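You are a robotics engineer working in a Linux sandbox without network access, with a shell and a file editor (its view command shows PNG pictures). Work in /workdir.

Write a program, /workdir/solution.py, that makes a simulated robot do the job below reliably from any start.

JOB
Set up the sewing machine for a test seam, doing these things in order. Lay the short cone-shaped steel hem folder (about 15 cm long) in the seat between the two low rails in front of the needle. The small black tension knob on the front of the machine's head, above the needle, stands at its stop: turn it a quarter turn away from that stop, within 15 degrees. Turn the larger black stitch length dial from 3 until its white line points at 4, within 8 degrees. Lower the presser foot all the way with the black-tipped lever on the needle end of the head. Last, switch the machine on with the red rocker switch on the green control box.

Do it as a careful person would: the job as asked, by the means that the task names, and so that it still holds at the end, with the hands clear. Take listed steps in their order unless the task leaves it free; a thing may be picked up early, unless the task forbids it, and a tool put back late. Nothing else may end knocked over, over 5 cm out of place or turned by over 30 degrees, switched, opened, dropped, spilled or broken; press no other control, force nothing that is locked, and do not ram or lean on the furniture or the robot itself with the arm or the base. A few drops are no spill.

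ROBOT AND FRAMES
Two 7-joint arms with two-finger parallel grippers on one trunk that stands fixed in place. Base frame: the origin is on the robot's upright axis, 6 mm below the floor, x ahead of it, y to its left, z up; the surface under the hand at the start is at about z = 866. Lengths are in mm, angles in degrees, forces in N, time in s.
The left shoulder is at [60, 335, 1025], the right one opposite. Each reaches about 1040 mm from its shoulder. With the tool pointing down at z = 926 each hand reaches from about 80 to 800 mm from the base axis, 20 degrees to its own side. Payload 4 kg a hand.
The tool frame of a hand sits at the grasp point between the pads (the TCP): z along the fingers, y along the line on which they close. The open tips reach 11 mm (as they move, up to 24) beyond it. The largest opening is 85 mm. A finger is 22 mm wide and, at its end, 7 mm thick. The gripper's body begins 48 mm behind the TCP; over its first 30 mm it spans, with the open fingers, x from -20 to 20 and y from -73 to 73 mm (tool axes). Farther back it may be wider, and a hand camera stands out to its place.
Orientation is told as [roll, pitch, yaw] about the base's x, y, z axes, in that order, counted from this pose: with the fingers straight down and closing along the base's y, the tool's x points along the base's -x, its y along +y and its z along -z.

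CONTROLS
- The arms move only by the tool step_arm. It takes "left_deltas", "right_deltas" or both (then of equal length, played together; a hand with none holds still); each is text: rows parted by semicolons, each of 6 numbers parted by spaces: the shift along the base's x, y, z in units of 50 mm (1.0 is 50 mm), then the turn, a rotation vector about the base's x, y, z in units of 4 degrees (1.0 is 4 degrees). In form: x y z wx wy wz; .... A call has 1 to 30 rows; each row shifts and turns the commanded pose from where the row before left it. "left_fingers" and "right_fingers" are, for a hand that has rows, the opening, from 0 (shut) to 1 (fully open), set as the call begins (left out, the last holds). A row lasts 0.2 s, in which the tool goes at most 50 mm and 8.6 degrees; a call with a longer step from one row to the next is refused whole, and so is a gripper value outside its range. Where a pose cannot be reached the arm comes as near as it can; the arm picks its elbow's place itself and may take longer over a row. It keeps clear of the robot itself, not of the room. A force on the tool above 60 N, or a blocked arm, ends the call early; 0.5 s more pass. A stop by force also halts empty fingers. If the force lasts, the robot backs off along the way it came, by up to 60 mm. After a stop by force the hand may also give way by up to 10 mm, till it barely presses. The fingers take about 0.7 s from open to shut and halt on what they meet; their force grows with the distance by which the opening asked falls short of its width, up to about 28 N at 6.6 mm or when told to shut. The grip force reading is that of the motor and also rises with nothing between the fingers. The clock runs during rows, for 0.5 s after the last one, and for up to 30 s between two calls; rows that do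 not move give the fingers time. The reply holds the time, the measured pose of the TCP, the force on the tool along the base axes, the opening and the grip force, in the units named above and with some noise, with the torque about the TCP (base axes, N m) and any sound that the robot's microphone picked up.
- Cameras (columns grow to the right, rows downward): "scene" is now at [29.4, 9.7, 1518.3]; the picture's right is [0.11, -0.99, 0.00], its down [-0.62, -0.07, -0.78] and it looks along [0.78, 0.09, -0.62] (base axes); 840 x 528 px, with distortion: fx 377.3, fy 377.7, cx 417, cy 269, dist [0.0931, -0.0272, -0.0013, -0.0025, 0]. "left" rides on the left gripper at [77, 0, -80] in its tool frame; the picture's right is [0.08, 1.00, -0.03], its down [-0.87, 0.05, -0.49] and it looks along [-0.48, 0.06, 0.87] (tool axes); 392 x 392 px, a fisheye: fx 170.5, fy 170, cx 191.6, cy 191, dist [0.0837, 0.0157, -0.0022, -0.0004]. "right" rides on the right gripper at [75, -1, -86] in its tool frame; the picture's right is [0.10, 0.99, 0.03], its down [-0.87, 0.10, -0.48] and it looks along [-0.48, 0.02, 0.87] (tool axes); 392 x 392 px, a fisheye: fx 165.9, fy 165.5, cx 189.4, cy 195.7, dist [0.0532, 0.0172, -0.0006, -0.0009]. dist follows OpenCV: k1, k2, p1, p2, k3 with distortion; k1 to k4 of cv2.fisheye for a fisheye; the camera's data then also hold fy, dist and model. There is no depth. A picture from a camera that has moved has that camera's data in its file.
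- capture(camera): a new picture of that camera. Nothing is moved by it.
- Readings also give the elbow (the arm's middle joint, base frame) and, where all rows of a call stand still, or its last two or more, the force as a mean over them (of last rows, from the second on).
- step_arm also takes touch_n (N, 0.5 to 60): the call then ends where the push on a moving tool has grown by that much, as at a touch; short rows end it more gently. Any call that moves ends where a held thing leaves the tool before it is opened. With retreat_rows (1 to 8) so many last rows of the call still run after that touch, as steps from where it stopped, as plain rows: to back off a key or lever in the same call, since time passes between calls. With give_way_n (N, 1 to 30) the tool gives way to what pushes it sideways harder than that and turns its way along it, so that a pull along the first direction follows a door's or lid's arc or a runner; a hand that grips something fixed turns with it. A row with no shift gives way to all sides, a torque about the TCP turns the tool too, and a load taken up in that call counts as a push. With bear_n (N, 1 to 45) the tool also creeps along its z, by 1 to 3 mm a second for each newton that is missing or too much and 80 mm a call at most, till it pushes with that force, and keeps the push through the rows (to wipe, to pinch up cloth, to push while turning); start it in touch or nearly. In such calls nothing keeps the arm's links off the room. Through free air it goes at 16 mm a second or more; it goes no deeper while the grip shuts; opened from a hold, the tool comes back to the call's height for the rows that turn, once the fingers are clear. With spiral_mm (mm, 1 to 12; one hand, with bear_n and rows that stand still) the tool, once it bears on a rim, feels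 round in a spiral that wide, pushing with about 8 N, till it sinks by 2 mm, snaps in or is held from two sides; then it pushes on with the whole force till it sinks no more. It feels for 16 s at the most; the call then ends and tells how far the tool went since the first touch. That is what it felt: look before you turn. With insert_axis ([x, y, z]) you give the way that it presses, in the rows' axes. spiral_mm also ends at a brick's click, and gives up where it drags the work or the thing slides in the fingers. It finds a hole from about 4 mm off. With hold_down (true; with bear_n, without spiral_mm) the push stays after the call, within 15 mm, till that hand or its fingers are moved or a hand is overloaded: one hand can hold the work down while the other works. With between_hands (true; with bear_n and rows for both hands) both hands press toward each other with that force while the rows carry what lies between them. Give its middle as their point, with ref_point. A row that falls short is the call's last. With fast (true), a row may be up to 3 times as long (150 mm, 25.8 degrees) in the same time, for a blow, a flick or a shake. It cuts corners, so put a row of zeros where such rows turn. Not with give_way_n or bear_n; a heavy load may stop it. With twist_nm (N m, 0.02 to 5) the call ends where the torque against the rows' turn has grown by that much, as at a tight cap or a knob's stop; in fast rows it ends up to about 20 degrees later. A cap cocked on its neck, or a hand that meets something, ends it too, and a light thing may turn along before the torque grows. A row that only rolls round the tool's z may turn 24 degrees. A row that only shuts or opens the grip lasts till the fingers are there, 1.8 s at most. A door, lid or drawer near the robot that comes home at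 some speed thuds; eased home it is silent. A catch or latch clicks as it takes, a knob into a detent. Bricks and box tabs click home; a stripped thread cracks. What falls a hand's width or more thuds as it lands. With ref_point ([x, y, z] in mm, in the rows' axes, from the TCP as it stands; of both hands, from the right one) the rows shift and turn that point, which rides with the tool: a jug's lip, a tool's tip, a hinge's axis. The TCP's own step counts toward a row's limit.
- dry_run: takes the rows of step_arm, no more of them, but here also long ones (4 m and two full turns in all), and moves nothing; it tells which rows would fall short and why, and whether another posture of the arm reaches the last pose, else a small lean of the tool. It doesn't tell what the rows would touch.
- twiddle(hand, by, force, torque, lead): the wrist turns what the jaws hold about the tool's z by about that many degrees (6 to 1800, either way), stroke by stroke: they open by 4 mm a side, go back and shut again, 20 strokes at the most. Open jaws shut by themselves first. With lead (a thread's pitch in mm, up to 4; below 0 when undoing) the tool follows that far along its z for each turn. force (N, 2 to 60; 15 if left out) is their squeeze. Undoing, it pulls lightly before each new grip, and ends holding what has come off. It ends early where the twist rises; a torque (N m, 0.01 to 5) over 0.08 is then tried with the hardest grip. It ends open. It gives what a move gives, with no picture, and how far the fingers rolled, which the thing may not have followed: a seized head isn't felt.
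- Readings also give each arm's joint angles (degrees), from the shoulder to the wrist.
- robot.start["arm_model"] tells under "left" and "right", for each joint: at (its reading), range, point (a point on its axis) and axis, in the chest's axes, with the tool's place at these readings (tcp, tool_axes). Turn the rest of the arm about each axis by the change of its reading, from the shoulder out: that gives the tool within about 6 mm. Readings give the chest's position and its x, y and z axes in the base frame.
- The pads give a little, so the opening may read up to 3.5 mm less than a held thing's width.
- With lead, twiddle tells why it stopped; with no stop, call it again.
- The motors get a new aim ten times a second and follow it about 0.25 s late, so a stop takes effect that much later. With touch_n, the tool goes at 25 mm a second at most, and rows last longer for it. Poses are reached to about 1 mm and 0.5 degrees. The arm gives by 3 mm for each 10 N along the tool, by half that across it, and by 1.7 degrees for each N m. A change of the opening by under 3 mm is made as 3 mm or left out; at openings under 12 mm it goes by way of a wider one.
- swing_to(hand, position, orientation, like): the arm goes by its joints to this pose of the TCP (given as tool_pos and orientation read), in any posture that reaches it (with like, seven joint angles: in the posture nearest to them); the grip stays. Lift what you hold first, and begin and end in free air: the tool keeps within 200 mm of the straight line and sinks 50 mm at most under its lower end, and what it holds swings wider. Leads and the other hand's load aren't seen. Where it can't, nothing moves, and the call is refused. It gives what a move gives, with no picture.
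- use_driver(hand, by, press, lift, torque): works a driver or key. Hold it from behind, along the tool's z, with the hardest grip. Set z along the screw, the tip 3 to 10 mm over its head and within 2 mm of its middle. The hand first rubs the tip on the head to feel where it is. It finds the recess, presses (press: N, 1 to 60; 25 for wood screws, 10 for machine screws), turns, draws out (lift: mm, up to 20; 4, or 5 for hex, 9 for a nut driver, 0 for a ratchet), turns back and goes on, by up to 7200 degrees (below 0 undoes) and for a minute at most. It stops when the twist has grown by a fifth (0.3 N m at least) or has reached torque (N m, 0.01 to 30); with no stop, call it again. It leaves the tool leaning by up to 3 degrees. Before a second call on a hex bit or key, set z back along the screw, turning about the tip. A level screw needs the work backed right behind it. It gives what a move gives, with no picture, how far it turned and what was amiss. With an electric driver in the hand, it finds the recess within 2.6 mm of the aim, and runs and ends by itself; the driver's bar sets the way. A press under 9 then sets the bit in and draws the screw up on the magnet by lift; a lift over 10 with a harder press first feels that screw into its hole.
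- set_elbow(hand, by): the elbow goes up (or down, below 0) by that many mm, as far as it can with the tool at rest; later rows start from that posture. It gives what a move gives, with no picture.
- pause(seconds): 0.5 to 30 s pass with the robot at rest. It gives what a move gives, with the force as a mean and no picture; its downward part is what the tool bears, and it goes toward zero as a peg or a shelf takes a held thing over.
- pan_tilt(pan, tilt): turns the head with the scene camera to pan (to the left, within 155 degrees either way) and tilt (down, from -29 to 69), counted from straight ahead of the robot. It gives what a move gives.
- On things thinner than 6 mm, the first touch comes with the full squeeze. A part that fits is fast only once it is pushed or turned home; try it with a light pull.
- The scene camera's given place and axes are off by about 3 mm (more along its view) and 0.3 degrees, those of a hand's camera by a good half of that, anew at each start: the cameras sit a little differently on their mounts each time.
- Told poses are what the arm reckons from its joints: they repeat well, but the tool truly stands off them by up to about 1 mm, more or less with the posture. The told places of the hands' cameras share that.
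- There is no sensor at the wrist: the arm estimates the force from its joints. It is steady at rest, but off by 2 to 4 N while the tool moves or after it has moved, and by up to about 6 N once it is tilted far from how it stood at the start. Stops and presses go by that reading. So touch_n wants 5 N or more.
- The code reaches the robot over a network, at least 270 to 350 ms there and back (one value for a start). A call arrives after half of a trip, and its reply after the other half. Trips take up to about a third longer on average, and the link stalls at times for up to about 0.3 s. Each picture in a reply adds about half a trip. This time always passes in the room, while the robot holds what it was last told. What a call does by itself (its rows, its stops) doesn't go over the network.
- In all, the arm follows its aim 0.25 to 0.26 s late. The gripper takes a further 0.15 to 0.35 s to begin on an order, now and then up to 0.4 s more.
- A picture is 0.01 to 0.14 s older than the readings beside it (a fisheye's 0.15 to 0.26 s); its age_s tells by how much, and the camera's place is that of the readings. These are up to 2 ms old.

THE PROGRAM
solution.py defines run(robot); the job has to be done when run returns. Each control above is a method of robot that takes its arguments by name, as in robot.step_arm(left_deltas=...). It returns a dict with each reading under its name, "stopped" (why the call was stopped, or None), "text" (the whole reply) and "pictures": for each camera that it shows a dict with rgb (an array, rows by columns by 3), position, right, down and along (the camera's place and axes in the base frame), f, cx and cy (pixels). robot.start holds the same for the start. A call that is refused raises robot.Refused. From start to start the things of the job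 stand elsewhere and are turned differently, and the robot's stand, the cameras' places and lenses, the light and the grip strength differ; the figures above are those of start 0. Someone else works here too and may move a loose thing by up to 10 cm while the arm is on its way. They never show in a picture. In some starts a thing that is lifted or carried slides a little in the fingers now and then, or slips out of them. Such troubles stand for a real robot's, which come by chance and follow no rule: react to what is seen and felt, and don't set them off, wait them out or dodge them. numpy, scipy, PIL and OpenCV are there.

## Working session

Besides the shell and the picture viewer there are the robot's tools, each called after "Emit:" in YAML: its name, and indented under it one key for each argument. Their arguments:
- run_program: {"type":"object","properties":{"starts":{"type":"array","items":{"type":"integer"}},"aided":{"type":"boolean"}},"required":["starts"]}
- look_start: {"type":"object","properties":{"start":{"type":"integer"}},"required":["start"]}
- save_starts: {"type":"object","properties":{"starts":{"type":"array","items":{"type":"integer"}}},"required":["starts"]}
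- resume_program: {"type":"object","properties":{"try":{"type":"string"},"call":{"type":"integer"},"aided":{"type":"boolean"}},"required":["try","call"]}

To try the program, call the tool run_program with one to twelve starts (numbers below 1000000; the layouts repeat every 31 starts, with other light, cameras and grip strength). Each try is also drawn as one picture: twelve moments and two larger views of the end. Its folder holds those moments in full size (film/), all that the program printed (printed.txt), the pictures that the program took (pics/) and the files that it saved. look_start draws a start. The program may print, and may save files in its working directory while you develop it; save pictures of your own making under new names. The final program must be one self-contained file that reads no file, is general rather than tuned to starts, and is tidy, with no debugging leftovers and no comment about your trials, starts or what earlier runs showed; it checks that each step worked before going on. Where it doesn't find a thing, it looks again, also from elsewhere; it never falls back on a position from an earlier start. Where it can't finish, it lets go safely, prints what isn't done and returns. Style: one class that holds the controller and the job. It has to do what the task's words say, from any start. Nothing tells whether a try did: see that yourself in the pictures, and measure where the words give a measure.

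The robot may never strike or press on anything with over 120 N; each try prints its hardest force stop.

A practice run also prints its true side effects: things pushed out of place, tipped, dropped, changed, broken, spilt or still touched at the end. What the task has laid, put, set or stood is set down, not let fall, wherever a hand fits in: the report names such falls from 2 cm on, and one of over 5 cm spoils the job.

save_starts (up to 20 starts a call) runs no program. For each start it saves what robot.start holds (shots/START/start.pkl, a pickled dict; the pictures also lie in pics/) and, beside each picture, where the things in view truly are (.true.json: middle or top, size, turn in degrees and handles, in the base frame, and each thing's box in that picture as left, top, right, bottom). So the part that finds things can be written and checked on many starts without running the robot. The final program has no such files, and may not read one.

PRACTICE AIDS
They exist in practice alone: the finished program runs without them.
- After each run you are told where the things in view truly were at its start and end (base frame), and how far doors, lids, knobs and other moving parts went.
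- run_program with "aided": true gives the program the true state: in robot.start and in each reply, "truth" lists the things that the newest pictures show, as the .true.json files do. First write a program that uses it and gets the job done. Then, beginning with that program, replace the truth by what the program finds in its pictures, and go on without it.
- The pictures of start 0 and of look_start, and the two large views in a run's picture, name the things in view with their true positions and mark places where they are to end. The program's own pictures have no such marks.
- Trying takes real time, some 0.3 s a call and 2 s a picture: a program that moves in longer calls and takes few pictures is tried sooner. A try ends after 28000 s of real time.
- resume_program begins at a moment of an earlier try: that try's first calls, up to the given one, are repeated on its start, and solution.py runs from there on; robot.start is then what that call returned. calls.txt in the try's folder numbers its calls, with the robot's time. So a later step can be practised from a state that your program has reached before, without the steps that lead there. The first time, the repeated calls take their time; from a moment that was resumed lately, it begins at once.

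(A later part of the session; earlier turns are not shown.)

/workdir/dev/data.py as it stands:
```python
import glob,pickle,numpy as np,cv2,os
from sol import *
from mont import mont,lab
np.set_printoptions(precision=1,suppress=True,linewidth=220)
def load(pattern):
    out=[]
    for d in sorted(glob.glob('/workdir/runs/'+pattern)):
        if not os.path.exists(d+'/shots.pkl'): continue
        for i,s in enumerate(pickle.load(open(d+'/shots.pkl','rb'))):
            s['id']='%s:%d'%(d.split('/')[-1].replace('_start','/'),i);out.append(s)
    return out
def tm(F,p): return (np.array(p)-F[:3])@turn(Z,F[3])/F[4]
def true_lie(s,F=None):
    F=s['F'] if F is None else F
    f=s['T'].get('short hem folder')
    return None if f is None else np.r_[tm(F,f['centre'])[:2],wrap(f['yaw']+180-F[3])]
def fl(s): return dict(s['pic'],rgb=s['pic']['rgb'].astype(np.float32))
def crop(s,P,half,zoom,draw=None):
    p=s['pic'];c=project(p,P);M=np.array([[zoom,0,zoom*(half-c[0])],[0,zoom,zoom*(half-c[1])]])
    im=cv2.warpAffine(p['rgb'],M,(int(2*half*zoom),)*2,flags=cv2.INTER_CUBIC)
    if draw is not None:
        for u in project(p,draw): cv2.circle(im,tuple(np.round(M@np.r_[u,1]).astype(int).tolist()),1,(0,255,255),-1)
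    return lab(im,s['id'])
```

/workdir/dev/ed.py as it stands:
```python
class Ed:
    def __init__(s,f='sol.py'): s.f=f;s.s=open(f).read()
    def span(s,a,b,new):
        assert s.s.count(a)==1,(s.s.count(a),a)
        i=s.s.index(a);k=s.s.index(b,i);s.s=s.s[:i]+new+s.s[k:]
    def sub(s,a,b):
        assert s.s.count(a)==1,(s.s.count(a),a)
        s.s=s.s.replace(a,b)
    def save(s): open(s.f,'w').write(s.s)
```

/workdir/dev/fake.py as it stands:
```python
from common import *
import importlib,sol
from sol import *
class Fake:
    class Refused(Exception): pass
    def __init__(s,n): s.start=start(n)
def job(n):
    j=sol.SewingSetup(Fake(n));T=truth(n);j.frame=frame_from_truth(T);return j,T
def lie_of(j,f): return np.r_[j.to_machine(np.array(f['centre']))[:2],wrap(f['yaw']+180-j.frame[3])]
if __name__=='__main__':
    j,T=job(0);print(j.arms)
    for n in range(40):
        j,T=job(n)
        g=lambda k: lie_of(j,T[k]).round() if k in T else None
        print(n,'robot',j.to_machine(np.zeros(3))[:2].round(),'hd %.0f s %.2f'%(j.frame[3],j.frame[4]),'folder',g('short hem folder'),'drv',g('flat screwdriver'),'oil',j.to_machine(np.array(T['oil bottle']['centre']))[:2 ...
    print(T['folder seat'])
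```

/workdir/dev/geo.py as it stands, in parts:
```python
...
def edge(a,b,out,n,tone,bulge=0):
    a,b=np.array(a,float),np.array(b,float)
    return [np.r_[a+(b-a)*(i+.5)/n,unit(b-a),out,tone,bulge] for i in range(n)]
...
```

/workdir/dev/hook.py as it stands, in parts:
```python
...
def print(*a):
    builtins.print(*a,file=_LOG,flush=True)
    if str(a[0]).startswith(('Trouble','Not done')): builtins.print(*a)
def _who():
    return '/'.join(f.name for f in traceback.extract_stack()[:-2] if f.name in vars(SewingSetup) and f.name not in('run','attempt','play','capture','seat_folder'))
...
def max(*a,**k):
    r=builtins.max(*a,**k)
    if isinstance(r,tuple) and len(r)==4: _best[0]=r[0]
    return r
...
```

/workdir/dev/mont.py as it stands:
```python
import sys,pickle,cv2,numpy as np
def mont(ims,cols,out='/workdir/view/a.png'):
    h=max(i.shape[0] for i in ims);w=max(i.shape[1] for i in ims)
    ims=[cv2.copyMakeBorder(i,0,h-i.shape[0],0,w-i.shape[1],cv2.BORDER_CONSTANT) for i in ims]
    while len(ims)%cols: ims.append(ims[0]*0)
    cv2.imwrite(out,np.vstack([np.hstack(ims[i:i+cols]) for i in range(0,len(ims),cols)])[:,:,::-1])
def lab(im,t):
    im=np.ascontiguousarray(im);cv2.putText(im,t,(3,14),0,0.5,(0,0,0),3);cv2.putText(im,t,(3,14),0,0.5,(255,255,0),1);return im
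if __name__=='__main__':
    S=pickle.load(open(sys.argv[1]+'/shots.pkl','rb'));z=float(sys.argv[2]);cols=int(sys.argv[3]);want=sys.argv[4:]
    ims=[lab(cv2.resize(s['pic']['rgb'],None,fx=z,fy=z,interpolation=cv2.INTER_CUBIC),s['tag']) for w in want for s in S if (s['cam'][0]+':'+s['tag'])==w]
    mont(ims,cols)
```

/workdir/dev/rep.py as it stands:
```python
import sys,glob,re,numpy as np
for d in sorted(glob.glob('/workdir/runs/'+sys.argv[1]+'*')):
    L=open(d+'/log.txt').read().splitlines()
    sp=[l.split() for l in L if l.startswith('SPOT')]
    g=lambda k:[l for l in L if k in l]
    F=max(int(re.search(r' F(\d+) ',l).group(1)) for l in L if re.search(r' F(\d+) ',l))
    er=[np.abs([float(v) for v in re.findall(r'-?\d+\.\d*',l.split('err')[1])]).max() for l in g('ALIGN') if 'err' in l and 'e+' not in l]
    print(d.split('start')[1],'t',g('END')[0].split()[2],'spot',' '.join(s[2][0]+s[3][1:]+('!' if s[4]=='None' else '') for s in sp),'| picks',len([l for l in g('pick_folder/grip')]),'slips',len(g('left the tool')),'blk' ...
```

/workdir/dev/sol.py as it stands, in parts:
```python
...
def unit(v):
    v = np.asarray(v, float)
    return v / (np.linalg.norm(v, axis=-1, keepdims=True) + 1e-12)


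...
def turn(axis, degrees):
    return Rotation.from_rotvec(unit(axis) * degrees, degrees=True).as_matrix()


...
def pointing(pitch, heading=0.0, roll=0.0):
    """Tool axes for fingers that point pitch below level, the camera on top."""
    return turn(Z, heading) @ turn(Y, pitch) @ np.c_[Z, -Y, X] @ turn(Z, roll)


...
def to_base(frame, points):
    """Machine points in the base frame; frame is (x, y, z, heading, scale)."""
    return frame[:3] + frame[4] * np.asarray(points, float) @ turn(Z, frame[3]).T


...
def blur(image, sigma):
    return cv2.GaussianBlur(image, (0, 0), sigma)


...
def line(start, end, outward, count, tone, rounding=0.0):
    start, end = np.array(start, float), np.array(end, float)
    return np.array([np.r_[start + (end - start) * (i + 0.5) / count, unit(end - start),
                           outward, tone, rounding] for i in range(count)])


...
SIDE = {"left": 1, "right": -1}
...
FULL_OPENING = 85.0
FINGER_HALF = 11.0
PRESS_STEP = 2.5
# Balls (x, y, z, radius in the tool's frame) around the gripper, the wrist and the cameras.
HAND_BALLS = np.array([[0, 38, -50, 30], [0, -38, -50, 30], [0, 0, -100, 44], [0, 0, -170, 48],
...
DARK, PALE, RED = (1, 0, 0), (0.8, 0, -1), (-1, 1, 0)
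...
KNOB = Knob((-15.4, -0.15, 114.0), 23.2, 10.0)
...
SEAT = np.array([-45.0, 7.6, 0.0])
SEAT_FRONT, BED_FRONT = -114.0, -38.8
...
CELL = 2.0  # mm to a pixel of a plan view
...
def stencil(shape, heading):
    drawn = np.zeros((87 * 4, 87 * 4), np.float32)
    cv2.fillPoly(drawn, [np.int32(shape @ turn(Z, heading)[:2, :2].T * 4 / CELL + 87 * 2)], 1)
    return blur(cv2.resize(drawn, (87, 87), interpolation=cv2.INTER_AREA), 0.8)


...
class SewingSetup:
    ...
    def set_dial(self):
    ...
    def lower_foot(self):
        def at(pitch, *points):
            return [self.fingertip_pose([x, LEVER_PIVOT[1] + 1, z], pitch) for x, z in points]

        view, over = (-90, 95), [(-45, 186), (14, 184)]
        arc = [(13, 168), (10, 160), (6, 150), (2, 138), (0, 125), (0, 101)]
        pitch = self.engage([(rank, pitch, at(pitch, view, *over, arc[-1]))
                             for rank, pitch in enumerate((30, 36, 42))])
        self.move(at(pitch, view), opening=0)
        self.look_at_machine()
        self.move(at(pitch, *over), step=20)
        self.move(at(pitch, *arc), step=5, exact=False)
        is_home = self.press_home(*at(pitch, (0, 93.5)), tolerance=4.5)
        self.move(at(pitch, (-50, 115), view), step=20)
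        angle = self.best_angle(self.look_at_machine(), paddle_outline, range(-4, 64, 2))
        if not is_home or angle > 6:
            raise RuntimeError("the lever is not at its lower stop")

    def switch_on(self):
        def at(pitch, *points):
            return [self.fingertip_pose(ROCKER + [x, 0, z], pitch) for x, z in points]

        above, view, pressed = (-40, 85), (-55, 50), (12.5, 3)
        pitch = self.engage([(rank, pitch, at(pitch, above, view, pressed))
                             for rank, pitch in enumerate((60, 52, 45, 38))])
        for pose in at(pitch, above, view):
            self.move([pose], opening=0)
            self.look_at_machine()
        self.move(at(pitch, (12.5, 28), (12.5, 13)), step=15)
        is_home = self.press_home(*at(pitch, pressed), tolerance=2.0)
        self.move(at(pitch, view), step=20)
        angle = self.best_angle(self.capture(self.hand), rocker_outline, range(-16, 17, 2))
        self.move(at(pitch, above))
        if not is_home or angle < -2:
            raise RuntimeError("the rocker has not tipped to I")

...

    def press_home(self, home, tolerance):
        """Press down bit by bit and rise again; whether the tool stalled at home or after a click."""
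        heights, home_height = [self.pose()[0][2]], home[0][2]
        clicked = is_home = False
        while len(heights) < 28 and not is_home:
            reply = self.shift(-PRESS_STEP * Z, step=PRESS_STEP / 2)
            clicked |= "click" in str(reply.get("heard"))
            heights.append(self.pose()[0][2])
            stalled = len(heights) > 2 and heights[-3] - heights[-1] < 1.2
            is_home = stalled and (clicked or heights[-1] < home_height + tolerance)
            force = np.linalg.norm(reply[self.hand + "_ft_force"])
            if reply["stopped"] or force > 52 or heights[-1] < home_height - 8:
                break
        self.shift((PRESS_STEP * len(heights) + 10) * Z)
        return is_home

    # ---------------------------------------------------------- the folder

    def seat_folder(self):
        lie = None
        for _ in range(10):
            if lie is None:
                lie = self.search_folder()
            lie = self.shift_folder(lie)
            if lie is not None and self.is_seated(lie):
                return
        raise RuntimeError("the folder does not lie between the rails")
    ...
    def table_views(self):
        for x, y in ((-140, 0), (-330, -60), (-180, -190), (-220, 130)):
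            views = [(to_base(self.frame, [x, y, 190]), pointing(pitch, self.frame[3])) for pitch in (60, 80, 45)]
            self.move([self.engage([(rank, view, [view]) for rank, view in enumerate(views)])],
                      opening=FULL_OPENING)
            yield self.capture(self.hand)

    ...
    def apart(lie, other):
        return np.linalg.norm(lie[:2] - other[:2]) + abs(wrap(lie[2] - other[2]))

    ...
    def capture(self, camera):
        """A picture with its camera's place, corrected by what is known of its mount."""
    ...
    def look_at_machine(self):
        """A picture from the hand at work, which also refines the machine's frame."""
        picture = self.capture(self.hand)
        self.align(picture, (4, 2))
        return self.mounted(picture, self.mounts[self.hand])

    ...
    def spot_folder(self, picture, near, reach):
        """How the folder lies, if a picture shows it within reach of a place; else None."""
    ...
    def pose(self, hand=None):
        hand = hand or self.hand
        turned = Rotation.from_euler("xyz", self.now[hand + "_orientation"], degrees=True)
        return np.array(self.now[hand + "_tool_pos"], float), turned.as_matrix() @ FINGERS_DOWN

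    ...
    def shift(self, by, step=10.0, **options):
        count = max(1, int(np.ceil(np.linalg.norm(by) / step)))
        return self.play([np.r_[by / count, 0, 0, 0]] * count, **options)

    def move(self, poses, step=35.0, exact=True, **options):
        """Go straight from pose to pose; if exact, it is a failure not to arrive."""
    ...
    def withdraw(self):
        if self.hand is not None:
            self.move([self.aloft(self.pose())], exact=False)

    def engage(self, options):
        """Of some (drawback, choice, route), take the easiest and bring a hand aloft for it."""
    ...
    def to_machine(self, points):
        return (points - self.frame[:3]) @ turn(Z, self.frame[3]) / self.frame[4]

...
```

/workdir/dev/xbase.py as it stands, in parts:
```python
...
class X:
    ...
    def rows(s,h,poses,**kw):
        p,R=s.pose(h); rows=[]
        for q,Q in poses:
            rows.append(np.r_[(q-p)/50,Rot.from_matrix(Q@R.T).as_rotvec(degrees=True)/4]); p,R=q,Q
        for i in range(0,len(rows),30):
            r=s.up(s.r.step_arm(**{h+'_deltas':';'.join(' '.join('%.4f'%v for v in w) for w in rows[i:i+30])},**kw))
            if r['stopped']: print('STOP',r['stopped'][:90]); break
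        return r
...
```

```bash
cd /workdir/dev && cat > t.py <<'E'
from data import *
import sol,builtins
best=[0]
def mx(*a,**k):
    r=builtins.max(*a,**k)
    if isinstance(r,tuple) and len(r)==4: best[0]=r
    return r
sol.max=mx
j=object.__new__(sol.SewingSetup)
out=[]
for s in load('01[145]*'):
    i=int(s['id'].split(':')[1])
    if i==3:
        j.frame=s['F'];j.spot_folder(fl(s),SEAT,20);a=best[0]
        j.spot_folder(fl(s),SEAT,70);b=best[0]
        print(s['id'],np.round(a[0],2),np.array(a[1:]),np.round(b[0],2),np.array(b[1:]))
E
python t.py
```

```text
011/33:3 0.7 [-27.   15.6 103. ] 0.73 [-25.   21.6 115. ]
011/34:3 0.2 [ -53.   -10.4 -159. ] 0.54 [ -33.    61.6 -106. ]
011/35:3 0.39 [-31.   -6.4 100. ] 0.62 [ -35.    61.6 -108. ]
011/39:3 0.21 [ -53.   -10.4 -158. ] 0.52 [-103.    45.6  164. ]
011/41:3 0.25 [-27.   -0.4  98. ] 0.65 [ -25.    63.6 -141. ]
011/43:3 0.35 [-31.   -6.4 100. ] 0.75 [-103.   -26.4   14. ]
011/45:3 0.44 [-27.   15.6  98. ] 0.51 [ -33.    75.6 -106. ]
011/46:3 0.28 [ -51.   -10.4 -161. ] 0.64 [ -33.    57.6 -109. ]
014/44:3 0.29 [ -53.   -10.4 -158. ] 0.55 [-103.    41.6  -68. ]
015/109:3 0.35 [-27.   15.6  99. ] 0.53 [ -25.    65.6 -155. ]
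015/111:3 0.21 [ -51.   -10.4 -162. ] 0.55 [-105.    41.6  -63. ]
015/112:3 0.32 [-31.   -6.4 100. ] 0.63 [ -35.    61.6 -106. ]
015/113:3 0.33 [-31.   -6.4 100. ] 0.59 [ -35.    63.6 -108. ]
015/114:3 0.29 [-37.  -10.4 107. ] 0.65 [ -23.    69.6 -155. ]
015/116:3 0.23 [ -37.    25.6 -106. ] 0.53 [-23.   73.6  88. ]
015/120:3 0.21 [-31.   -6.4 103. ] 0.56 [ -23.    59.6 -151. ]
015/122:3 0.62 [-27.   15.6 100. ] 0.62 [ -23.    73.6 -158. ]
```

```bash
cd /workdir/dev && cat > t.py <<'E'
from ed import Ed
e=Ed()
e.span("    def spot_folder(self, picture, near, reach):","        steel = steel_map",'''    def spot_folder(self, picture, expected, reach=150):
        """How the folder lies, if a picture shows it within reach of an expected lie; else None."""
        steps = np.arange(-reach - 80, reach + 81, CELL)
        x, y = np.meshgrid(expected[0] + steps, expected[1] + steps)
''')
e.sub("np.hypot(x - near[0], y - near[1])","np.hypot(x - expected[0], y - expected[1])")
e.sub("""        return np.array(lie) if score > 0.84 else None
""","""        needed = 0.77 if self.apart(np.array(lie), expected) < 20 else 0.84
        return np.array(lie) if score > needed else None
""")
e.sub("self.spot_folder(picture, (-230, -50), 340)","self.spot_folder(picture, TABLE_MIDDLE, reach=340)")
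e.sub("SEAT, 150)","SEAT)")
e.s=e.s.replace("self.look_at_machine(), lie, 150)","self.look_at_machine(), lie)")
e.sub("""SEAT_FRONT, BED_FRONT = -114.0, -38.8
""","""SEAT_FRONT, BED_FRONT = -114.0, -38.8
TABLE_MIDDLE = np.array([-230.0, -50.0, 0.0])  # of the free table top before the machine
""")
e.sub("""BENCH_HEIGHT = 860.0
LABEL = np.array([8.5, -112.8, 183.5])
""","""BENCH_HEIGHT = 860.0  # nominal; the true height comes from the pictures
LABEL = np.array([8.5, -112.8, 183.5])  # the maker's green label on the arm
""")
e.sub("""VIEW_GAP = 34.0
""","""VIEW_GAP = 34.0  # from a knob to the fingers while looking at it
""")
e.sub("""DARK, PALE, RED = (1, 0, 0), (0.8, 0, -1), (-1, 1, 0)
""","""DARK, PALE, RED = (1, 0, 0), (0.8, 0, -1), (-1, 1, 0)  # colour mixes for outlines
""")
e.sub("""    def set_dial(self):
""",'''    def set_dial(self):
        """Read the white line, turn by what is missing and read it again."""
''')
e.sub("""    def lower_foot(self):
""",'''    def lower_foot(self):
        """Push the lever's paddle down its arc with shut fingers, then look at it."""
''')
e.sub("""    def switch_on(self):
""",'''    def switch_on(self):
        """Press the rocker's far end, marked I, with shut fingers, then look at it."""
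''')
e.sub("""    def seat_folder(self):
""",'''    def seat_folder(self):
        """Move the folder, in as many grips as it takes, till it is seen in its seat."""
''')
e.span("    def table_views(self):","    @staticmethod\n    def is_seated",'''    def table_views(self):
        """Pictures from a hand over the table, the first of them over the seat."""
        for x, y in ((-140, 0), (-330, -60), (-180, -190), (-220, 130)):
            position = to_base(self.frame, [x, y, 190])
            views = [(position, pointing(pitch, self.frame[3])) for pitch in (60, 80, 45)]
            view = self.engage([(rank, view, [view]) for rank, view in enumerate(views)])
            self.move([view], opening=FULL_OPENING)
            yield self.capture(self.hand)

''')
e.sub("""        turns = (5, 0), (5.5, 360 * np.sign(lie[2])), (5.5, np.clip(lie[2], -22, 22)), \\
            (10, lie[2] / 2), (12, lie[2])
""","""        turns = [(5, 0), (5.5, 360 * np.sign(lie[2])), (5.5, np.clip(lie[2], -22, 22)),
                 (10, lie[2] / 2), (12, lie[2])]
""")
e.sub("""        ways = [((55 - pitch) / 7, pointing(pitch), SEAT) for pitch in (55, 48, 42, 36) if abs(lie[2]) < 32]
""","""        slants = (55, 48, 42, 36) if abs(lie[2]) < 32 else ()  # only a slanted hand fits under the head
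        ways = [((55 - pitch) / 7, pointing(pitch), SEAT) for pitch in slants]
""")
e.sub("""    def apart(lie, other):
""",'''    def apart(lie, other):
        """How much two lies differ, a degree counting as a millimetre."""
''')
e.sub("""def stencil(shape, heading):
    drawn = np.zeros((87 * 4, 87 * 4), np.float32)
    cv2.fillPoly(drawn, [np.int32(shape @ turn(Z, heading)[:2, :2].T * 4 / CELL + 87 * 2)], 1)
    return blur(cv2.resize(drawn, (87, 87), interpolation=cv2.INTER_AREA), 0.8)
""",'''def stencil(shape, heading, size=87):
    """A small plan view of an outline turned to a heading."""
    drawn = np.zeros((4 * size, 4 * size), np.float32)
    cv2.fillPoly(drawn, [np.int32(shape @ turn(Z, heading)[:2, :2].T * 4 / CELL + 2 * size)], 1)
    return blur(cv2.resize(drawn, (size, size), interpolation=cv2.INTER_AREA), 0.8)
''')
e.sub("""        outward = Rotation.from_rotvec(-SIDE[hand] * swivel * ahead, degrees=True)
        elbow = along * ahead + np.sqrt(upper ** 2 - along ** 2) * outward.apply(unit(Z - ahead * ahead[:, 2:]))
""","""        outward = Rotation.from_rotvec(-SIDE[hand] * swivel * ahead, degrees=True)
        aside = outward.apply(unit(Z - ahead * ahead[:, 2:]))
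        elbow = along * ahead + np.sqrt(upper ** 2 - along ** 2) * aside
""")
e.sub("""def line(start, end, outward, count, tone, rounding=0.0):
    start, end""",'''def line(start, end, outward, count, tone, rounding=0.0):
    """The outline of a straight edge."""
    start, end''')
e.sub("""    def withdraw(self):
""",'''    def withdraw(self):
        """Take the hand at work up and away from the machine."""
''')
e.save()
E
python t.py; awk '{ if (length($0)>106) print FILENAME": "FNR": "length($0) }' sol.py; python -m pyflakes sol.py 2>&1 | head; python - <<'E'
import ast,re
s=open('/workdir/dev/sol.py').read();t=ast.parse(s)
names=[n.name for n in ast.walk(t) if isinstance(n,ast.FunctionDef)]+[x.id for n in t.body if isinstance(n,ast.Assign) for x in ast.walk(n.targets[0]) if isinstance(x,ast.Name)]
print('unused',[n for n in names if len(re.findall(r'\b'+n+r'\b',s))<2])
for f in ast.walk(t):
    if isinstance(f,ast.FunctionDef):
        st={x.id for x in ast.walk(f) if isinstance(x,ast.Name) and isinstance(x.ctx,ast.Store)}|{a.arg for a in f.args.args};ld={x.id for x in ast.walk(f) if isinstance(x,ast.Name) and isinstance(x.ctx,ast.Load)}
        if st-ld-{'_'}: print(f.name,st-ld)
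E
timeout 500 python plantest.py 1 true | grep -cE 'FAIL|NONE'; timeout 70 python plantest.py 5 rand | cut -c1-200
```

```text
sol.py: 242: 109
sol.py: 842: 110
sol.py: 909: 110
python3.13: No module named pyflakes
unused ['__init__']
0
```

```bash
cd /workdir/dev && cat > fault.py <<'E'

_Dev=Dev
class Dev(_Dev):
    done=set()
    def once(s,k):
        if k in s.done: return False
        s.done.add(k);return True
    def fail(s,k):
        if s.once(k): raise RuntimeError('injected '+k)
    def align(s,p,r):
        if len(s.shots)==3: s.fail('survey')
        return super().align(p,r)
    def spot_folder(s,p,*a,**k):
        r=super().spot_folder(p,*a,**k);w=_who()
        if 'search_folder' in w and 'check_folder' not in w and any(s.once('search%d'%i) for i in range(6)): return None
        if 'check_folder' in w and s.once('check'): return None
        return r
    def carry_folder(s,*a):
        s.fail('carry');return super().carry_folder(*a)
    def play(s,rows,opening=None,**o):
        if 'twist_nm' in o and s.once('half'+_who()[:6]): rows=rows[:len(rows)//2]
        return super().play(rows,opening,**o)
    def grip(s,o):
        if o>0 and 'turn_knob' in _who() and s.turned[KNOB]>80: s.fail('knob')
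        return super().grip(o)
    def press_home(s,*a,**k):
        r=super().press_home(*a,**k);s.fail('press'+_who()[:6]);return r
E
cd .. && cat dev/sol.py dev/hook.py dev/fault.py > solution.py
```

```text
(no output)
```

Emit:
run_program:
  starts: [119,99]
  aided: true

```text
start 119: the program ran to its end; ended at 470 s after 238 calls; force stops 0; side effects: none; picture: runs/016_start119/film.png
truly, at the start (base frame, mm): short hem folder middle [753.0, 198.0, 869.0], turned 161.0 degrees; folder seat top [824.0, 304.0, 862.0], turned -91.0 degrees; thread tension knob middle [861.0, 295.0, 973.0], turned to 0.0 degrees (shut 0.0, open 180.0); stitch length dial middle [846.0, 60.0, 983.0], turned to 40.0 degrees (shut 0.0, open 120.0); presser foot lever middle [895.0, 366.0, 1006.0], turned to 58.6 degrees (shut 0.0, open 60.0); power switch middle [816.0, -73.0, 906.0], turned to -12.0 degrees (shut -12.0, open 12.0); lid middle [599.0, 388.0, 985.0], turned 17.0 degrees; oil bottle middle [599.0, 388.0, 925.0], turned 17.0 degrees; flat screwdriver middle [612.0, -16.0, 875.0], turned -90.0 degrees
truly, at the end (base frame, mm): short hem folder middle [825.0, 304.0, 871.0], turned 178.0 degrees; folder seat top [824.0, 304.0, 862.0], turned -91.0 degrees; thread tension knob middle [861.0, 295.0, 973.0], turned to 89.7 degrees (shut 0.0, open 180.0); stitch length dial middle [846.0, 60.0, 983.0], turned to 79.9 degrees (shut 0.0, open 120.0); presser foot lever middle [892.0, 366.0, 957.0], turned to -0.0 degrees (shut 0.0, open 60.0); power switch middle [817.0, -73.0, 906.0], turned to 12.0 degrees (shut -12.0, open 12.0); flat screwdriver middle [612.0, -16.0, 875.0], turned -90.0 degrees; sew button middle [815.0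, -130.0, 907.0], slid to -0.0 (shut 0.0, open 5.0); handwheel middle [910.0, -49.0, 1038.0], turned to 0.0 degrees (shut 0.0, open 360.0); reverse lever middle [834.0, 76.0, 926.0], turned to -0.0 degrees (shut 0.0, open 22.0); cut tape length middle [682.0, -304.0, 860.0], its own corners [[715.0, -178.0, 860.0], [653.0, -177.0, 860.0], [649.0, -430.0, 860.0], [710.0, -431.0, 860.0]], 100% lying open; bobbin winder lever middle [909.0, 95.0, 1098.0], turned to 36.0 degrees (shut 36.0, open -14.0); empty bobbin middle [842.0, -211.0, 865.0], turned -35.0 degrees; control box cable middle [909.0, -47.0, 865.0]; lid middle [599.0, 388.0, 985.0], turned 17.0 degrees
truly, parts that move: thread tension knob turns from 0 (shut) to 180 (open) degrees: 0 at the start, 0 to 89.7 on the way, 89.7 at the end; stitch length dial turns from 0 (shut) to 120 (open) degrees: 40 at the start, 40 to 79.9 on the way, 79.9 at the end; presser foot lever turns from 0 (shut) to 60 (open) degrees: 58.6 at the start, -0 to 58.6 on the way, -0 at the end; power switch turns from -12 (shut) to 12 (open) degrees: -12 at the start, -12 to 12 on the way, 12 at the end; bobbin winder lever turns from 36 (shut) to -14 (open) degrees: 36 at the start, 36 to 36 on the way, 36 at the end; reverse lever turns from 0 (shut) to 22 (open) degrees: -0 at the start, -0 to -0 on the way, -0 at the end; presser foot slides from 0 (shut) to 14 (open) mm: 11.3 at the start, -0 to 11.3 on the way, -0 at the end; bobbin slide plate slides from 0 (shut) to 80 (open) mm: 0 at the start, 0 to 0 on the way, 0 at the end
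Trouble while trying to find the machine: injected survey
Trouble while trying to lay the hem folder in its seat: injected carry
Trouble while trying to turn the tension knob: injected knob
Trouble while trying to lower the presser foot: injected presslower_
Trouble while trying to switch the machine on: injected pressswitch

start 99: the program ran to its end; ended at 511 s after 250 calls; force stops 0; side effects: none; picture: runs/016_start99/film.png
truly, at the start (base frame, mm): short hem folder middle [400.0, 80.0, 861.0], turned -49.0 degrees; folder seat top [682.0, 142.0, 854.0], turned -84.0 degrees; thread tension knob middle [719.0, 138.0, 964.0], turned to 0.0 degrees (shut 0.0, open 180.0); stitch length dial middle [732.0, -94.0, 973.0], turned to 40.0 degrees (shut 0.0, open 120.0); presser foot lever middle [745.0, 211.0, 996.0], turned to 58.7 degrees (shut 0.0, open 60.0); power switch middle [717.0, -228.0, 897.0], turned to -12.0 degrees (shut -12.0, open 12.0); flat screwdriver middle [460.0, -201.0, 867.0], turned -70.0 degrees; reverse lever middle [718.0, -80.0, 917.0], turned to -0.0 degrees (shut 0.0, open 22.0); bobbin winder lever middle [790.0, -53.0, 1086.0], turned to 36.0 degrees (shut 36.0, open -14.0); handwheel middle [807.0, -194.0, 1028.0], turned to 0.0 degrees (shut 0.0, open 360.0); sew button middle [723.0, -284.0, 898.0], slid to -0.0 (shut 0.0, open 5.0)
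truly, at the end (base frame, mm): short hem folder middle [684.0, 141.0, 863.0], turned -174.0 degrees; folder seat top [682.0, 142.0, 854.0], turned -84.0 degrees; thread tension knob middle [719.0, 138.0, 964.0], turned to 89.0 degrees (shut 0.0, open 180.0); stitch length dial middle [732.0, -94.0, 973.0], turned to 80.2 degrees (shut 0.0, open 120.0); presser foot lever middle [741.0, 211.0, 947.0], turned to -0.0 degrees (shut 0.0, open 60.0); power switch middle [718.0, -228.0, 897.0], turned to 12.0 degrees (shut -12.0, open 12.0); sew button middle [723.0, -284.0, 898.0], slid to -0.0 (shut 0.0, open 5.0); flat screwdriver middle [460.0, -201.0, 867.0], turned -70.0 degrees; handwheel middle [807.0, -194.0, 1028.0], turned to 0.0 degrees (shut 0.0, open 360.0); reverse lever middle [718.0, -80.0, 917.0], turned to -0.0 degrees (shut 0.0, open 22.0); bobbin winder lever middle [790.0, -53.0, 1086.0], turned to 36.0 degrees (shut 36.0, open -14.0); cut tape length middle [613.0, -470.0, 852.0], its own corners [[630.0, -343.0, 852.0], [570.0, -349.0, 852.0], [595.0, -597.0, 852.0], [655.0, -591.0, 852.0]], 100% lying open; control box cable middle [805.0, -191.0, 857.0]; empty bobbin middle [822.0, -395.0, 857.0], turned -63.0 degrees; thread take-up lever middle [727.0, 155.0, 1025.0], turned to 0.0 degrees (shut 0.0, open 56.0); sewing machine cord middle [944.0, -270.0, 856.0]
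truly, parts that move: thread tension knob turns from 0 (shut) to 180 (open) degrees: 0 at the start, 0 to 89 on the way, 89 at the end; stitch length dial turns from 0 (shut) to 120 (open) degrees: 40 at the start, 40 to 80.2 on the way, 80.2 at the end; presser foot lever turns from 0 (shut) to 60 (open) degrees: 58.7 at the start, -0 to 58.7 on the way, -0 at the end; power switch turns from -12 (shut) to 12 (open) degrees: -12 at the start, -12 to 12 on the way, 12 at the end; reverse lever turns from 0 (shut) to 22 (open) degrees: -0 at the start, -0 to -0 on the way, -0 at the end; bobbin winder lever turns from 36 (shut) to -14 (open) degrees: 36 at the start, 36 to 36 on the way, 36 at the end; handwheel turns from 0 (shut) to 360 (open) degrees: 0 at the start, 0 to 0 on the way, 0 at the end; sew button slides from 0 (shut) to 5 (open) mm: -0 at the start, -0 to -0 on the way, -0 at the end
Trouble while trying to find the machine: injected survey
Trouble while trying to lay the hem folder in its seat: the folder is not in sight
Trouble while trying to lay the hem folder in its seat: injected carry
Trouble while trying to turn the tension knob: injected knob
Trouble while trying to lower the presser foot: injected presslower_
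Trouble while trying to switch the machine on: injected pressswitch
```

```bash
cd /workdir && python dev/rep.py 016; for s in 119 99; do grep SPOT runs/016_start$s/log.txt | cut -c1-100; done
```

```text
119 t 470.3 spot s.90 s.91 s.90 l.87 l.95 l.88 l.90 l.96 l.96 s.91 l.95 l.02 l.02 s.99 l.01 l.02 | picks 2 slips 0 blk 1 dry 0 ref 0 F 35 noalign 0 err 6>3.4 dial ['39.6', '58.6', '79.2'] ang ['2', '9'] ez 362
99 t 511.1 spot s.95 s.94 s.95 l.61! l.90 l.56! l.67! s.94 l.91 s.94 l.89 l.95 l.95 l.99 l.00 s.95 l.00 l.00 | picks 3 slips 0 blk 0 dry 0 ref 0 F 19 noalign 3 err 6>2.8 dial ['38.6', '58.7', '80.6'] ang ['1', '9'] ez 364
SPOT 7 scene 0.90 [-112.  -96.  -14.] true [-113.5  -98.9  -17.8] 0 4.1s
SPOT 8 scene 0.91 [-110.  -96.  -14.] true [-113.5  -98.9  -17.8] 0 4.1s
SPOT 9 scene 0.90 [-110.  -98.  -15.] true [-113.5  -98.9  -17.8] 0 4.1s
SPOT 10 left 0.87 [-114. -100.  -20.] true [-113.5  -98.9  -17.8] 0 4.3s
SPOT 11 left 0.95 [-114. -100.  -18.] true [-113.5  -98.9  -17.8] 0 4.1s
SPOT 12 left 0.88 [-112.  -98.  -16.] true [-113.5  -98.9  -17.8] 0 4.3s
SPOT 13 left 0.90 [-116. -104.  -21.] true [-113.5  -98.9  -17.8] 0 4.3s
SPOT 14 left 0.96 [-114. -100.  -18.] true [-113.4  -98.9  -17.7] 0 0.9s
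SPOT 15 left 0.96 [-114. -100.  -18.] true [-112.8  -98.9  -17.7] 0 0.9s
SPOT 16 scene 0.91 [-112.  -98.  -15.] true [-112.8  -98.9  -17.7] 0 4.2s
SPOT 17 left 0.95 [-114. -100.  -17.] true [-112.8  -98.9  -17.8] 0 0.9s
SPOT 18 left 1.02 [-41.    9.6  -1. ] true [-41.6   9.2  -0.7] 0 0.9s
SPOT 31 left 1.02 [-43.    9.6   0. ] true [-43.1   8.3  -0.9] 0 0.8s
SPOT 32 scene 0.99 [-38.  14.  -2.] true [-43.1   8.3  -0.9] 0 4.2s
SPOT 33 left 1.01 [-44.   8.   0.] true [-42.9   8.3  -0.9] 0 0.8s
SPOT 34 left 1.02 [-42.  10.  -1.] true [-42.9   8.3  -0.9] 0 0.8s
SPOT 7 scene 0.95 [-334.  -24.  122.] true [-336.7  -24.7  125.4] 0 4.0s
SPOT 8 scene 0.94 [-334.  -26.  123.] true [-336.7  -24.7  125.4] 0 4.1s
SPOT 9 scene 0.95 [-336.  -24.  123.] true [-336.7  -24.7  125.4] 0 4.1s
SPOT 10 left 0.61 None true [-336.7  -24.7  125.4] 0 4.2s
SPOT 11 left 0.90 [-334.  -26.  125.] true [-336.7  -24.7  125.4] 0 4.3s
SPOT 12 left 0.56 None true [-336.7  -24.7  125.4] 0 4.1s
SPOT 13 left 0.67 None true [-336.7  -24.7  125.4] 0 4.3s
SPOT 14 scene 0.94 [-336.  -24.  123.] true [-336.7  -24.7  125.4] 0 4.3s
SPOT 15 left 0.91 [-338.  -24.  125.] true [-336.7  -24.7  125.4] 0 0.9s
SPOT 16 scene 0.94 [-336.  -26.  121.] true [-337.8  -25.6  124.4] 0 4.2s
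SPOT 17 left 0.89 [-338.  -26.  123.] true [-337.8  -25.6  124.4] 0 0.9s
SPOT 18 left 0.95 [-200.    2.    1.] true [-198.6    1.8    1.4] 0 0.9s
SPOT 19 left 0.95 [-200.    0.    1.] true [-198.5    1.7    1.4] 0 0.9s
SPOT 20 left 0.99 [-41.    7.6   0. ] true [-41.9   9.    0.4] 0 0.9s
SPOT 33 left 1.00 [-41.    9.6   3. ] true [-41.5   7.4   0.4] 0 0.9s
SPOT 34 scene 0.95 [-34.  10.   2.] true [-41.5   7.4   0.4] 0 4.2s
SPOT 35 left 1.00 [-42.   8.   1.] true [-41.6   7.5   0.4] 0 0.9s
SPOT 36 left 1.00 [-42.   8.   0.] true [-41.6   7.5   0.4] 0 0.9s
```

```bash
cd /workdir && grep -n -B4 -A5 blocked runs/016_start119/log.txt | cut -c1-260; grep -E ' F(1[5-9]|[2-9][0-9]) ' runs/016_start119/log.txt | cut -c1-120
```

```text
233-  t458 r switch_on/press_home/press_home/shift [ -33.8 -370.8   75.3] F28 w 0.0 q [22, 57, -2, 44, 18, 52, -31] ez397  
234-  t459 r switch_on/press_home/press_home/shift [ -33.8 -370.8   75.3] F31 w 0.0 q [22, 57, -2, 44, 18, 51, -32] ez398  
235-  t460 r switch_on/press_home/press_home/shift [ -33.8 -370.8   75.3] F33 w 0.0 q [22, 57, -2, 44, 18, 51, -32] ez398  
236-  t461 r switch_on/press_home/press_home/shift [ -33.8 -370.8   75.2] F35 w 0.0 q [22, 56, -2, 45, 18, 51, -32] ez398  
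237:  t463 r switch_on/press_home/press_home/shift [ -32.9 -370.8   75.1] F4 w 0.0 q [22, 56, -2, 45, 18, 50, -32] ez400 STOP stopped in row 2 (right hand): the arm was blocked (hand on something outside); the commanded pose is now the  EXTRA {'stops so far': 
238-  t465 r switch_on/press_home/press_home/shift [ -33.1 -370.7  134.3] F2 w 0.0 q [22, 55, -2, 37, 16, 59, -29] ez408  EXTRA {'stops so far': 1}
239-  t466 r switch_on/move [-101.9 -371.5  120.2] F3 w 0.0 q [25, 45, -1, 59, 18, 50, -35] ez464  EXTRA {'stops so far': 1}
240-ANGLE rocker_outline 9.325038144744312
241-  t468 r switch_on/move [ -88.  -371.1  154.7] F3 w 0.0 q [24, 47, -2, 49, 16, 58, -32] ez455  EXTRA {'stops so far': 1}
242-  t470 r withdraw/move [-266.2 -371.3  236.8] F2 w 0.0 q [39, 19, 3, 85, 26, 50, -50] ez563  EXTRA {'stops so far': 1}
  t451 r switch_on/press_home/press_home/shift [ -34.3 -371.1   75.4] F17 w 0.0 q [22, 57, -2, 43, 17, 53, -31] ez395  
  t453 r switch_on/press_home/press_home/shift [ -34.5 -371.1   75.4] F18 w 0.0 q [22, 57, -2, 44, 17, 52, -31] ez396  
  t454 r switch_on/press_home/press_home/shift [ -34.5 -371.1   75.4] F21 w 0.0 q [22, 57, -2, 44, 17, 52, -31] ez397  
  t455 r switch_on/press_home/press_home/shift [ -33.7 -370.8   75.3] F23 w 0.0 q [22, 57, -2, 44, 18, 52, -31] ez396  
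  t456 r switch_on/press_home/press_home/shift [ -33.7 -370.8   75.3] F26 w 0.0 q [22, 57, -2, 44, 18, 52, -31] ez397  
  t458 r switch_on/press_home/press_home/shift [ -33.8 -370.8   75.3] F28 w 0.0 q [22, 57, -2, 44, 18, 52, -31] ez397  
  t459 r switch_on/press_home/press_home/shift [ -33.8 -370.8   75.3] F31 w 0.0 q [22, 57, -2, 44, 18, 51, -32] ez398  
  t460 r switch_on/press_home/press_home/shift [ -33.8 -370.8   75.3] F33 w 0.0 q [22, 57, -2, 44, 18, 51, -32] ez398  
  t461 r switch_on/press_home/press_home/shift [ -33.8 -370.8   75.2] F35 w 0.0 q [22, 56, -2, 45, 18, 51, -32] ez398  
```

```bash
cd /workdir && grep 'switch_on/press_home' runs/016_start119/log.txt | awk '{print $1,$7,$8}' | tr '\n' ';'; echo; grep -nE ' 44[0-3]\.' runs/016_start119/calls.txt | cut -c1-120; sed -n 214,222p runs/016_start119/calls.txt | cut -c1-120; cd dev; cat > t.py <<'E'
from fake import *
j,T=job(0)
for k in('power switch','presser foot lever'):
    print(T[k])
    for a,b in T[k].items():
        if 'handle' in a: print(a,b, j.to_machine(np.array(b if not isinstance(b,dict) else b.get('centre'),float)) if not isinstance(b[0],dict) else '')
E
python t.py
```

```text
t417 80.9] F2;t418 80.8] F4;t420 80.5] F6;t421 79.3] F7;t422 75.6] F5;t423 75.6] F7;t424 75.6] F10;t426 97.5] F1;t440 80.4] F2;t442 78.1] F2;t443 75.8] F1;t444 75.6] F4;t445 75.6] F5;t447 75.6] F8;t448 75.5] F10;t449 75.5] F13;t450 75.5] F14;t451 75.4] F17;t453 75.4] F18;t454 75.4] F21;t455 75.3] F23;t456 75.3] F26;t458 75.3] F28;t459 75.3] F31;t460 75.3] F33;t461 75.2] F35;t463 75.1] F4;t465 134.3] F2;
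215:215 440.5 s step_arm
216:216 441.7 s step_arm
217:217 442.9 s step_arm
214 439.3 s step_arm
215 440.5 s step_arm
216 441.7 s step_arm
217 442.9 s step_arm
218 444.1 s step_arm
219 445.4 s step_arm
220 446.6 s step_arm
221 447.8 s step_arm
222 449.0 s step_arm
{'name': 'power switch', 'centre': [814.0, -167.0, 912.0], 'moves': 'turns', 'axis': [-0.12, 0.99, 0.0], 'pivot': [815.0, -167.0, 909.0], 'now': -12.0, 'shut_open': [-12.0, 12.0]}
{'name': 'presser foot lever', 'centre': [832.0, 281.0, 1013.0], 'handles': [[813.0, 283.0, 1028.0]], 'moves': 'turns', 'axis': [-0.12, 0.99, 0.0], 'pivot': [875.0, 280.0, 984.0], 'now': 59.3, 'shut_open': [0.0, 60.0], 'box': [337, 215, 351, 224]}
handles [[813.0, 283.0, 1028.0]] [[  7.1  75.6 162.5]]
```

```bash
cd /workdir && cat > solution.py <<'E'
def run(robot):
    def go(rows,**k):
        try: r=robot.step_arm(right_deltas=rows,**k)
        except robot.Refused as e: print('REF',k,e);return
        print(k,r['time'],r['right_tool_pos'],r['right_ft_force'],{a:b for a,b in r.items() if 'mean' in a and 'right' in a},r['stopped'])
        return r
    still=lambda n:';'.join(['0 0 0 0 0 0']*n)
    go(still(1))
    r=go(still(10),bear_n=12,insert_axis=[0,0,-1])
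    if r: print([l[:250] for l in r['text'].split('\n') if not l.startswith(('left','right','chest','head'))])
    go(still(10),bear_n=25,insert_axis=[0,0,-1])
    go(still(15),bear_n=45,insert_axis=[0,0,-1])
    go(still(3))
    go('0 0 0.2 0 0 0')
    go('0 0 0.2 0 0 0')
E
```

```text
(no output)
```

Emit:
resume_program:
  try: "016_start119"
  call: 217
  aided: true

```text
start 119: the program ran to its end; ended at 457 s after 7 calls; force stops 0; side effects: none; picture: runs/017_start119/film.png
truly, at the start (base frame, mm): short hem folder middle [753.0, 198.0, 869.0], turned 161.0 degrees; folder seat top [824.0, 304.0, 862.0], turned -91.0 degrees; thread tension knob middle [861.0, 295.0, 973.0], turned to 0.0 degrees (shut 0.0, open 180.0); stitch length dial middle [846.0, 60.0, 983.0], turned to 40.0 degrees (shut 0.0, open 120.0); presser foot lever middle [895.0, 366.0, 1006.0], turned to 58.6 degrees (shut 0.0, open 60.0); power switch middle [816.0, -73.0, 906.0], turned to -12.0 degrees (shut -12.0, open 12.0); lid middle [599.0, 388.0, 985.0], turned 17.0 degrees; oil bottle middle [599.0, 388.0, 925.0], turned 17.0 degrees; flat screwdriver middle [612.0, -16.0, 875.0], turned -90.0 degrees
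truly, at the end (base frame, mm): short hem folder middle [825.0, 304.0, 871.0], turned 178.0 degrees; folder seat top [824.0, 304.0, 862.0], turned -91.0 degrees; thread tension knob middle [861.0, 295.0, 973.0], turned to 89.7 degrees (shut 0.0, open 180.0); stitch length dial middle [846.0, 60.0, 983.0], turned to 79.9 degrees (shut 0.0, open 120.0); presser foot lever middle [892.0, 366.0, 957.0], turned to -0.0 degrees (shut 0.0, open 60.0); power switch middle [817.0, -73.0, 906.0], turned to 12.0 degrees (shut -12.0, open 12.0); sew button middle [815.0, -130.0, 907.0], slid to -0.0 (shut 0.0, open 5.0); control box cable middle [909.0, -47.0, 865.0]; handwheel middle [910.0, -49.0, 1038.0], turned to 0.0 degrees (shut 0.0, open 360.0); reverse lever middle [834.0, 76.0, 926.0], turned to -0.0 degrees (shut 0.0, open 22.0); empty bobbin middle [842.0, -211.0, 865.0], turned -35.0 degrees; bobbin winder lever middle [909.0, 95.0, 1098.0], turned to 36.0 degrees (shut 36.0, open -14.0); sewing machine cord middle [1039.0, -142.0, 864.0]; flat screwdriver middle [612.0, -16.0, 875.0], turned -90.0 degrees; cut tape length middle [682.0, -304.0, 860.0], its own corners [[715.0, -178.0, 860.0], [653.0, -177.0, 860.0], [649.0, -430.0, 860.0], [710.0, -431.0, 860.0]], 100% lying open; sewing machine plug middle [1167.0, -177.0, 920.0], turned -91.0 degrees
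truly, parts that move: thread tension knob turns from 0 (shut) to 180 (open) degrees: 0 at the start, 0 to 89.7 on the way, 89.7 at the end; stitch length dial turns from 0 (shut) to 120 (open) degrees: 40 at the start, 40 to 79.9 on the way, 79.9 at the end; presser foot lever turns from 0 (shut) to 60 (open) degrees: 58.6 at the start, -0 to 58.6 on the way, -0 at the end; power switch turns from -12 (shut) to 12 (open) degrees: -12 at the start, -12 to 12 on the way, 12 at the end; bobbin winder lever turns from 36 (shut) to -14 (open) degrees: 36 at the start, 36 to 36 on the way, 36 at the end; reverse lever turns from 0 (shut) to 22 (open) degrees: -0 at the start, -0 to -0 on the way, -0 at the end; presser foot slides from 0 (shut) to 14 (open) mm: 11.3 at the start, -0 to 11.3 on the way, -0 at the end; bobbin slide plate slides from 0 (shut) to 80 (open) mm: 0 at the start, 0 to 0 on the way, 0 at the end
{} 443.9 [825.9, -73.6, 934.5] [1.2, -0.3, 0.8] {'right_mean force': [1.21, -0.31, 0.83]} None
{'bear_n': 12, 'insert_axis': [0, 0, -1]} 446.7 [826.7, -73.3, 933.7] [-1.3, -1.1, 11.6] {'right_mean force': [-0.87, -1.01, 9.45]} None
['time: 446.7']
{'bear_n': 25, 'insert_axis': [0, 0, -1]} 449.6 [827.3, -73.1, 933.6] [-6.0, -2.2, 24.6] {'right_mean force': [-6.07, -2.36, 22.29]} None
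{'bear_n': 45, 'insert_axis': [0, 0, -1]} 453.9 [829.3, -72.8, 933.2] [0.8, -0.4, 2.4] {'right_mean force': [-13.0, -5.36, 41.83]} stopped in row 15 (right hand): the arm was blocked (hand on something outside); the commanded pose is now the measured one
{} 455.3 [829.6, -72.7, 933.0] [0.4, -0.3, 3.2] {'right_mean force': [0.34, -0.38, 3.29]} None
{} 456.3 [829.4, -73.0, 941.3] [1.4, -0.7, 0.9] {} None
{} 457.3 [829.9, -73.0, 951.0] [1.3, 0.1, -0.9] {} None
```

```bash
cd /workdir && cat > solution.py <<'E'
def run(robot):
    def go(rows,**k):
        r=robot.step_arm(right_deltas=rows,**k)
        print(k,r['time'],r['right_tool_pos'],r['right_ft_force'],r.get('right_mean force'),str(r['stopped'])[:50])
    still=lambda n:';'.join(['0 0 0 0 0 0']*n)
    go(still(10),bear_n=25,insert_axis=[0,0,-1])
    go(still(3))
    go('0 0 0.2 0 0 0')
    go('0 0 0.2 0 0 0')
    go('0 0 0.2 0 0 0')
    go(';'.join(['0 0 -0.025 0 0 0']*28))
    go(still(8),bear_n=45,insert_axis=[0,0,-1])
    go(still(3))
    go('0 0 0.4 0 0 0')
    go('0 0 0.4 0 0 0')
E
```

```text
(no output)
```

Emit:
resume_program:
  try: "016_start119"
  call: 217
  aided: true

```text
start 119: the program ran to its end; ended at 463 s after 10 calls; force stops 0; side effects: none; picture: runs/018_start119/film.png
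truly, at the start (base frame, mm): short hem folder middle [753.0, 198.0, 869.0], turned 161.0 degrees; folder seat top [824.0, 304.0, 862.0], turned -91.0 degrees; thread tension knob middle [861.0, 295.0, 973.0], turned to 0.0 degrees (shut 0.0, open 180.0); stitch length dial middle [846.0, 60.0, 983.0], turned to 40.0 degrees (shut 0.0, open 120.0); presser foot lever middle [895.0, 366.0, 1006.0], turned to 58.6 degrees (shut 0.0, open 60.0); power switch middle [816.0, -73.0, 906.0], turned to -12.0 degrees (shut -12.0, open 12.0); lid middle [599.0, 388.0, 985.0], turned 17.0 degrees; oil bottle middle [599.0, 388.0, 925.0], turned 17.0 degrees; flat screwdriver middle [612.0, -16.0, 875.0], turned -90.0 degrees
truly, at the end (base frame, mm): short hem folder middle [825.0, 304.0, 871.0], turned 178.0 degrees; folder seat top [824.0, 304.0, 862.0], turned -91.0 degrees; thread tension knob middle [861.0, 295.0, 973.0], turned to 89.7 degrees (shut 0.0, open 180.0); stitch length dial middle [846.0, 60.0, 983.0], turned to 79.9 degrees (shut 0.0, open 120.0); presser foot lever middle [892.0, 366.0, 957.0], turned to -0.0 degrees (shut 0.0, open 60.0); power switch middle [817.0, -73.0, 906.0], turned to 12.0 degrees (shut -12.0, open 12.0); sew button middle [815.0, -130.0, 907.0], slid to -0.0 (shut 0.0, open 5.0); handwheel middle [910.0, -49.0, 1038.0], turned to 0.0 degrees (shut 0.0, open 360.0); control box cable middle [909.0, -47.0, 865.0]; reverse lever middle [834.0, 76.0, 926.0], turned to -0.0 degrees (shut 0.0, open 22.0); empty bobbin middle [842.0, -211.0, 865.0], turned -35.0 degrees; bobbin winder lever middle [909.0, 95.0, 1098.0], turned to 36.0 degrees (shut 36.0, open -14.0); sewing machine cord middle [1039.0, -142.0, 864.0]; flat screwdriver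 middle [612.0, -16.0, 875.0], turned -90.0 degrees; cut tape length middle [682.0, -304.0, 860.0], its own corners [[715.0, -178.0, 860.0], [653.0, -177.0, 860.0], [649.0, -430.0, 860.0], [710.0, -431.0, 860.0]], 100% lying open; sewing machine plug middle [1167.0, -177.0, 920.0], turned -91.0 degrees
truly, parts that move: thread tension knob turns from 0 (shut) to 180 (open) degrees: 0 at the start, 0 to 89.7 on the way, 89.7 at the end; stitch length dial turns from 0 (shut) to 120 (open) degrees: 40 at the start, 40 to 79.9 on the way, 79.9 at the end; presser foot lever turns from 0 (shut) to 60 (open) degrees: 58.6 at the start, -0 to 58.6 on the way, -0 at the end; power switch turns from -12 (shut) to 12 (open) degrees: -12 at the start, -12 to 12 on the way, 12 at the end; sew button slides from 0 (shut) to 5 (open) mm: -0 at the start, -0 to -0 on the way, -0 at the end; handwheel turns from 0 (shut) to 360 (open) degrees: 0 at the start, 0 to 0 on the way, 0 at the end; reverse lever turns from 0 (shut) to 22 (open) degrees: -0 at the start, -0 to -0 on the way, -0 at the end; bobbin winder lever turns from 36 (shut) to -14 (open) degrees: 36 at the start, 36 to 36 on the way, 36 at the end
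{'bear_n': 25, 'insert_axis': [0, 0, -1]} 445.7 [827.2, -73.4, 933.5] [-5.6, -2.4, 23.9] [-4.5, -1.96, 18.47] None
{} 447.1 [827.2, -73.4, 933.5] [-5.6, -2.5, 24.0] [-5.55, -2.47, 23.95] None
{} 448.1 [827.4, -73.4, 933.5] [-2.3, -1.0, 14.9] None None
{} 449.2 [827.5, -73.4, 933.6] [2.8, 0.3, 7.3] None None
{} 450.2 [825.5, -74.1, 935.5] [0.8, 0.2, 1.5] None None
{} 456.6 [827.0, -73.4, 933.6] [-7.8, -3.9, 28.6] None None
{'bear_n': 45, 'insert_axis': [0, 0, -1]} 459.5 [828.6, -73.2, 933.2] [1.6, -1.2, 2.7] [-11.81, -5.97, 40.78] stopped in row 8 (right hand): the arm was blocked
{} 460.9 [828.7, -73.1, 933.2] [1.6, -1.4, 3.4] [1.49, -1.37, 3.39] None
{} 462.1 [829.2, -73.0, 951.3] [1.6, 0.6, 1.2] None None
{} 463.1 [829.2, -73.3, 970.3] [2.4, -0.6, -0.1] None None
```

```bash
cd /workdir/dev && cp sol.py sol_b.py && cat > t.py <<'E'
from ed import Ed
e=Ed()
e.span("    def press_home(self","    # ---------------------------------------------------------- the folder\n\n    def seat",'''    def press_home(self, home):
        """Press down ever harder and rise again; whether the tool got home or a click was heard."""
        for force in (12, 20, 28, 35, 45):
            reply = self.play(np.zeros((12, 6)), bear_n=force, insert_axis=[0, 0, -1])
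            is_home = "click" in str(reply.get("heard")) or self.pose()[0][2] < home[0][2] + 3.5
            if is_home:
                break
        self.shift((ARM_GIVE * force + 20) * Z)
        return is_home

''')
e.sub(", tolerance=4.5)",")")
e.sub(", tolerance=2.0)",")")
e.sub("PRESS_STEP = 2.5\n","ARM_GIVE = 1.2  # mm by which a stretched arm lags for each newton that it presses with\n")
e.save()
E
python t.py && cd .. && cat dev/sol.py dev/hook.py > solution.py
```

```text
(no output)
```

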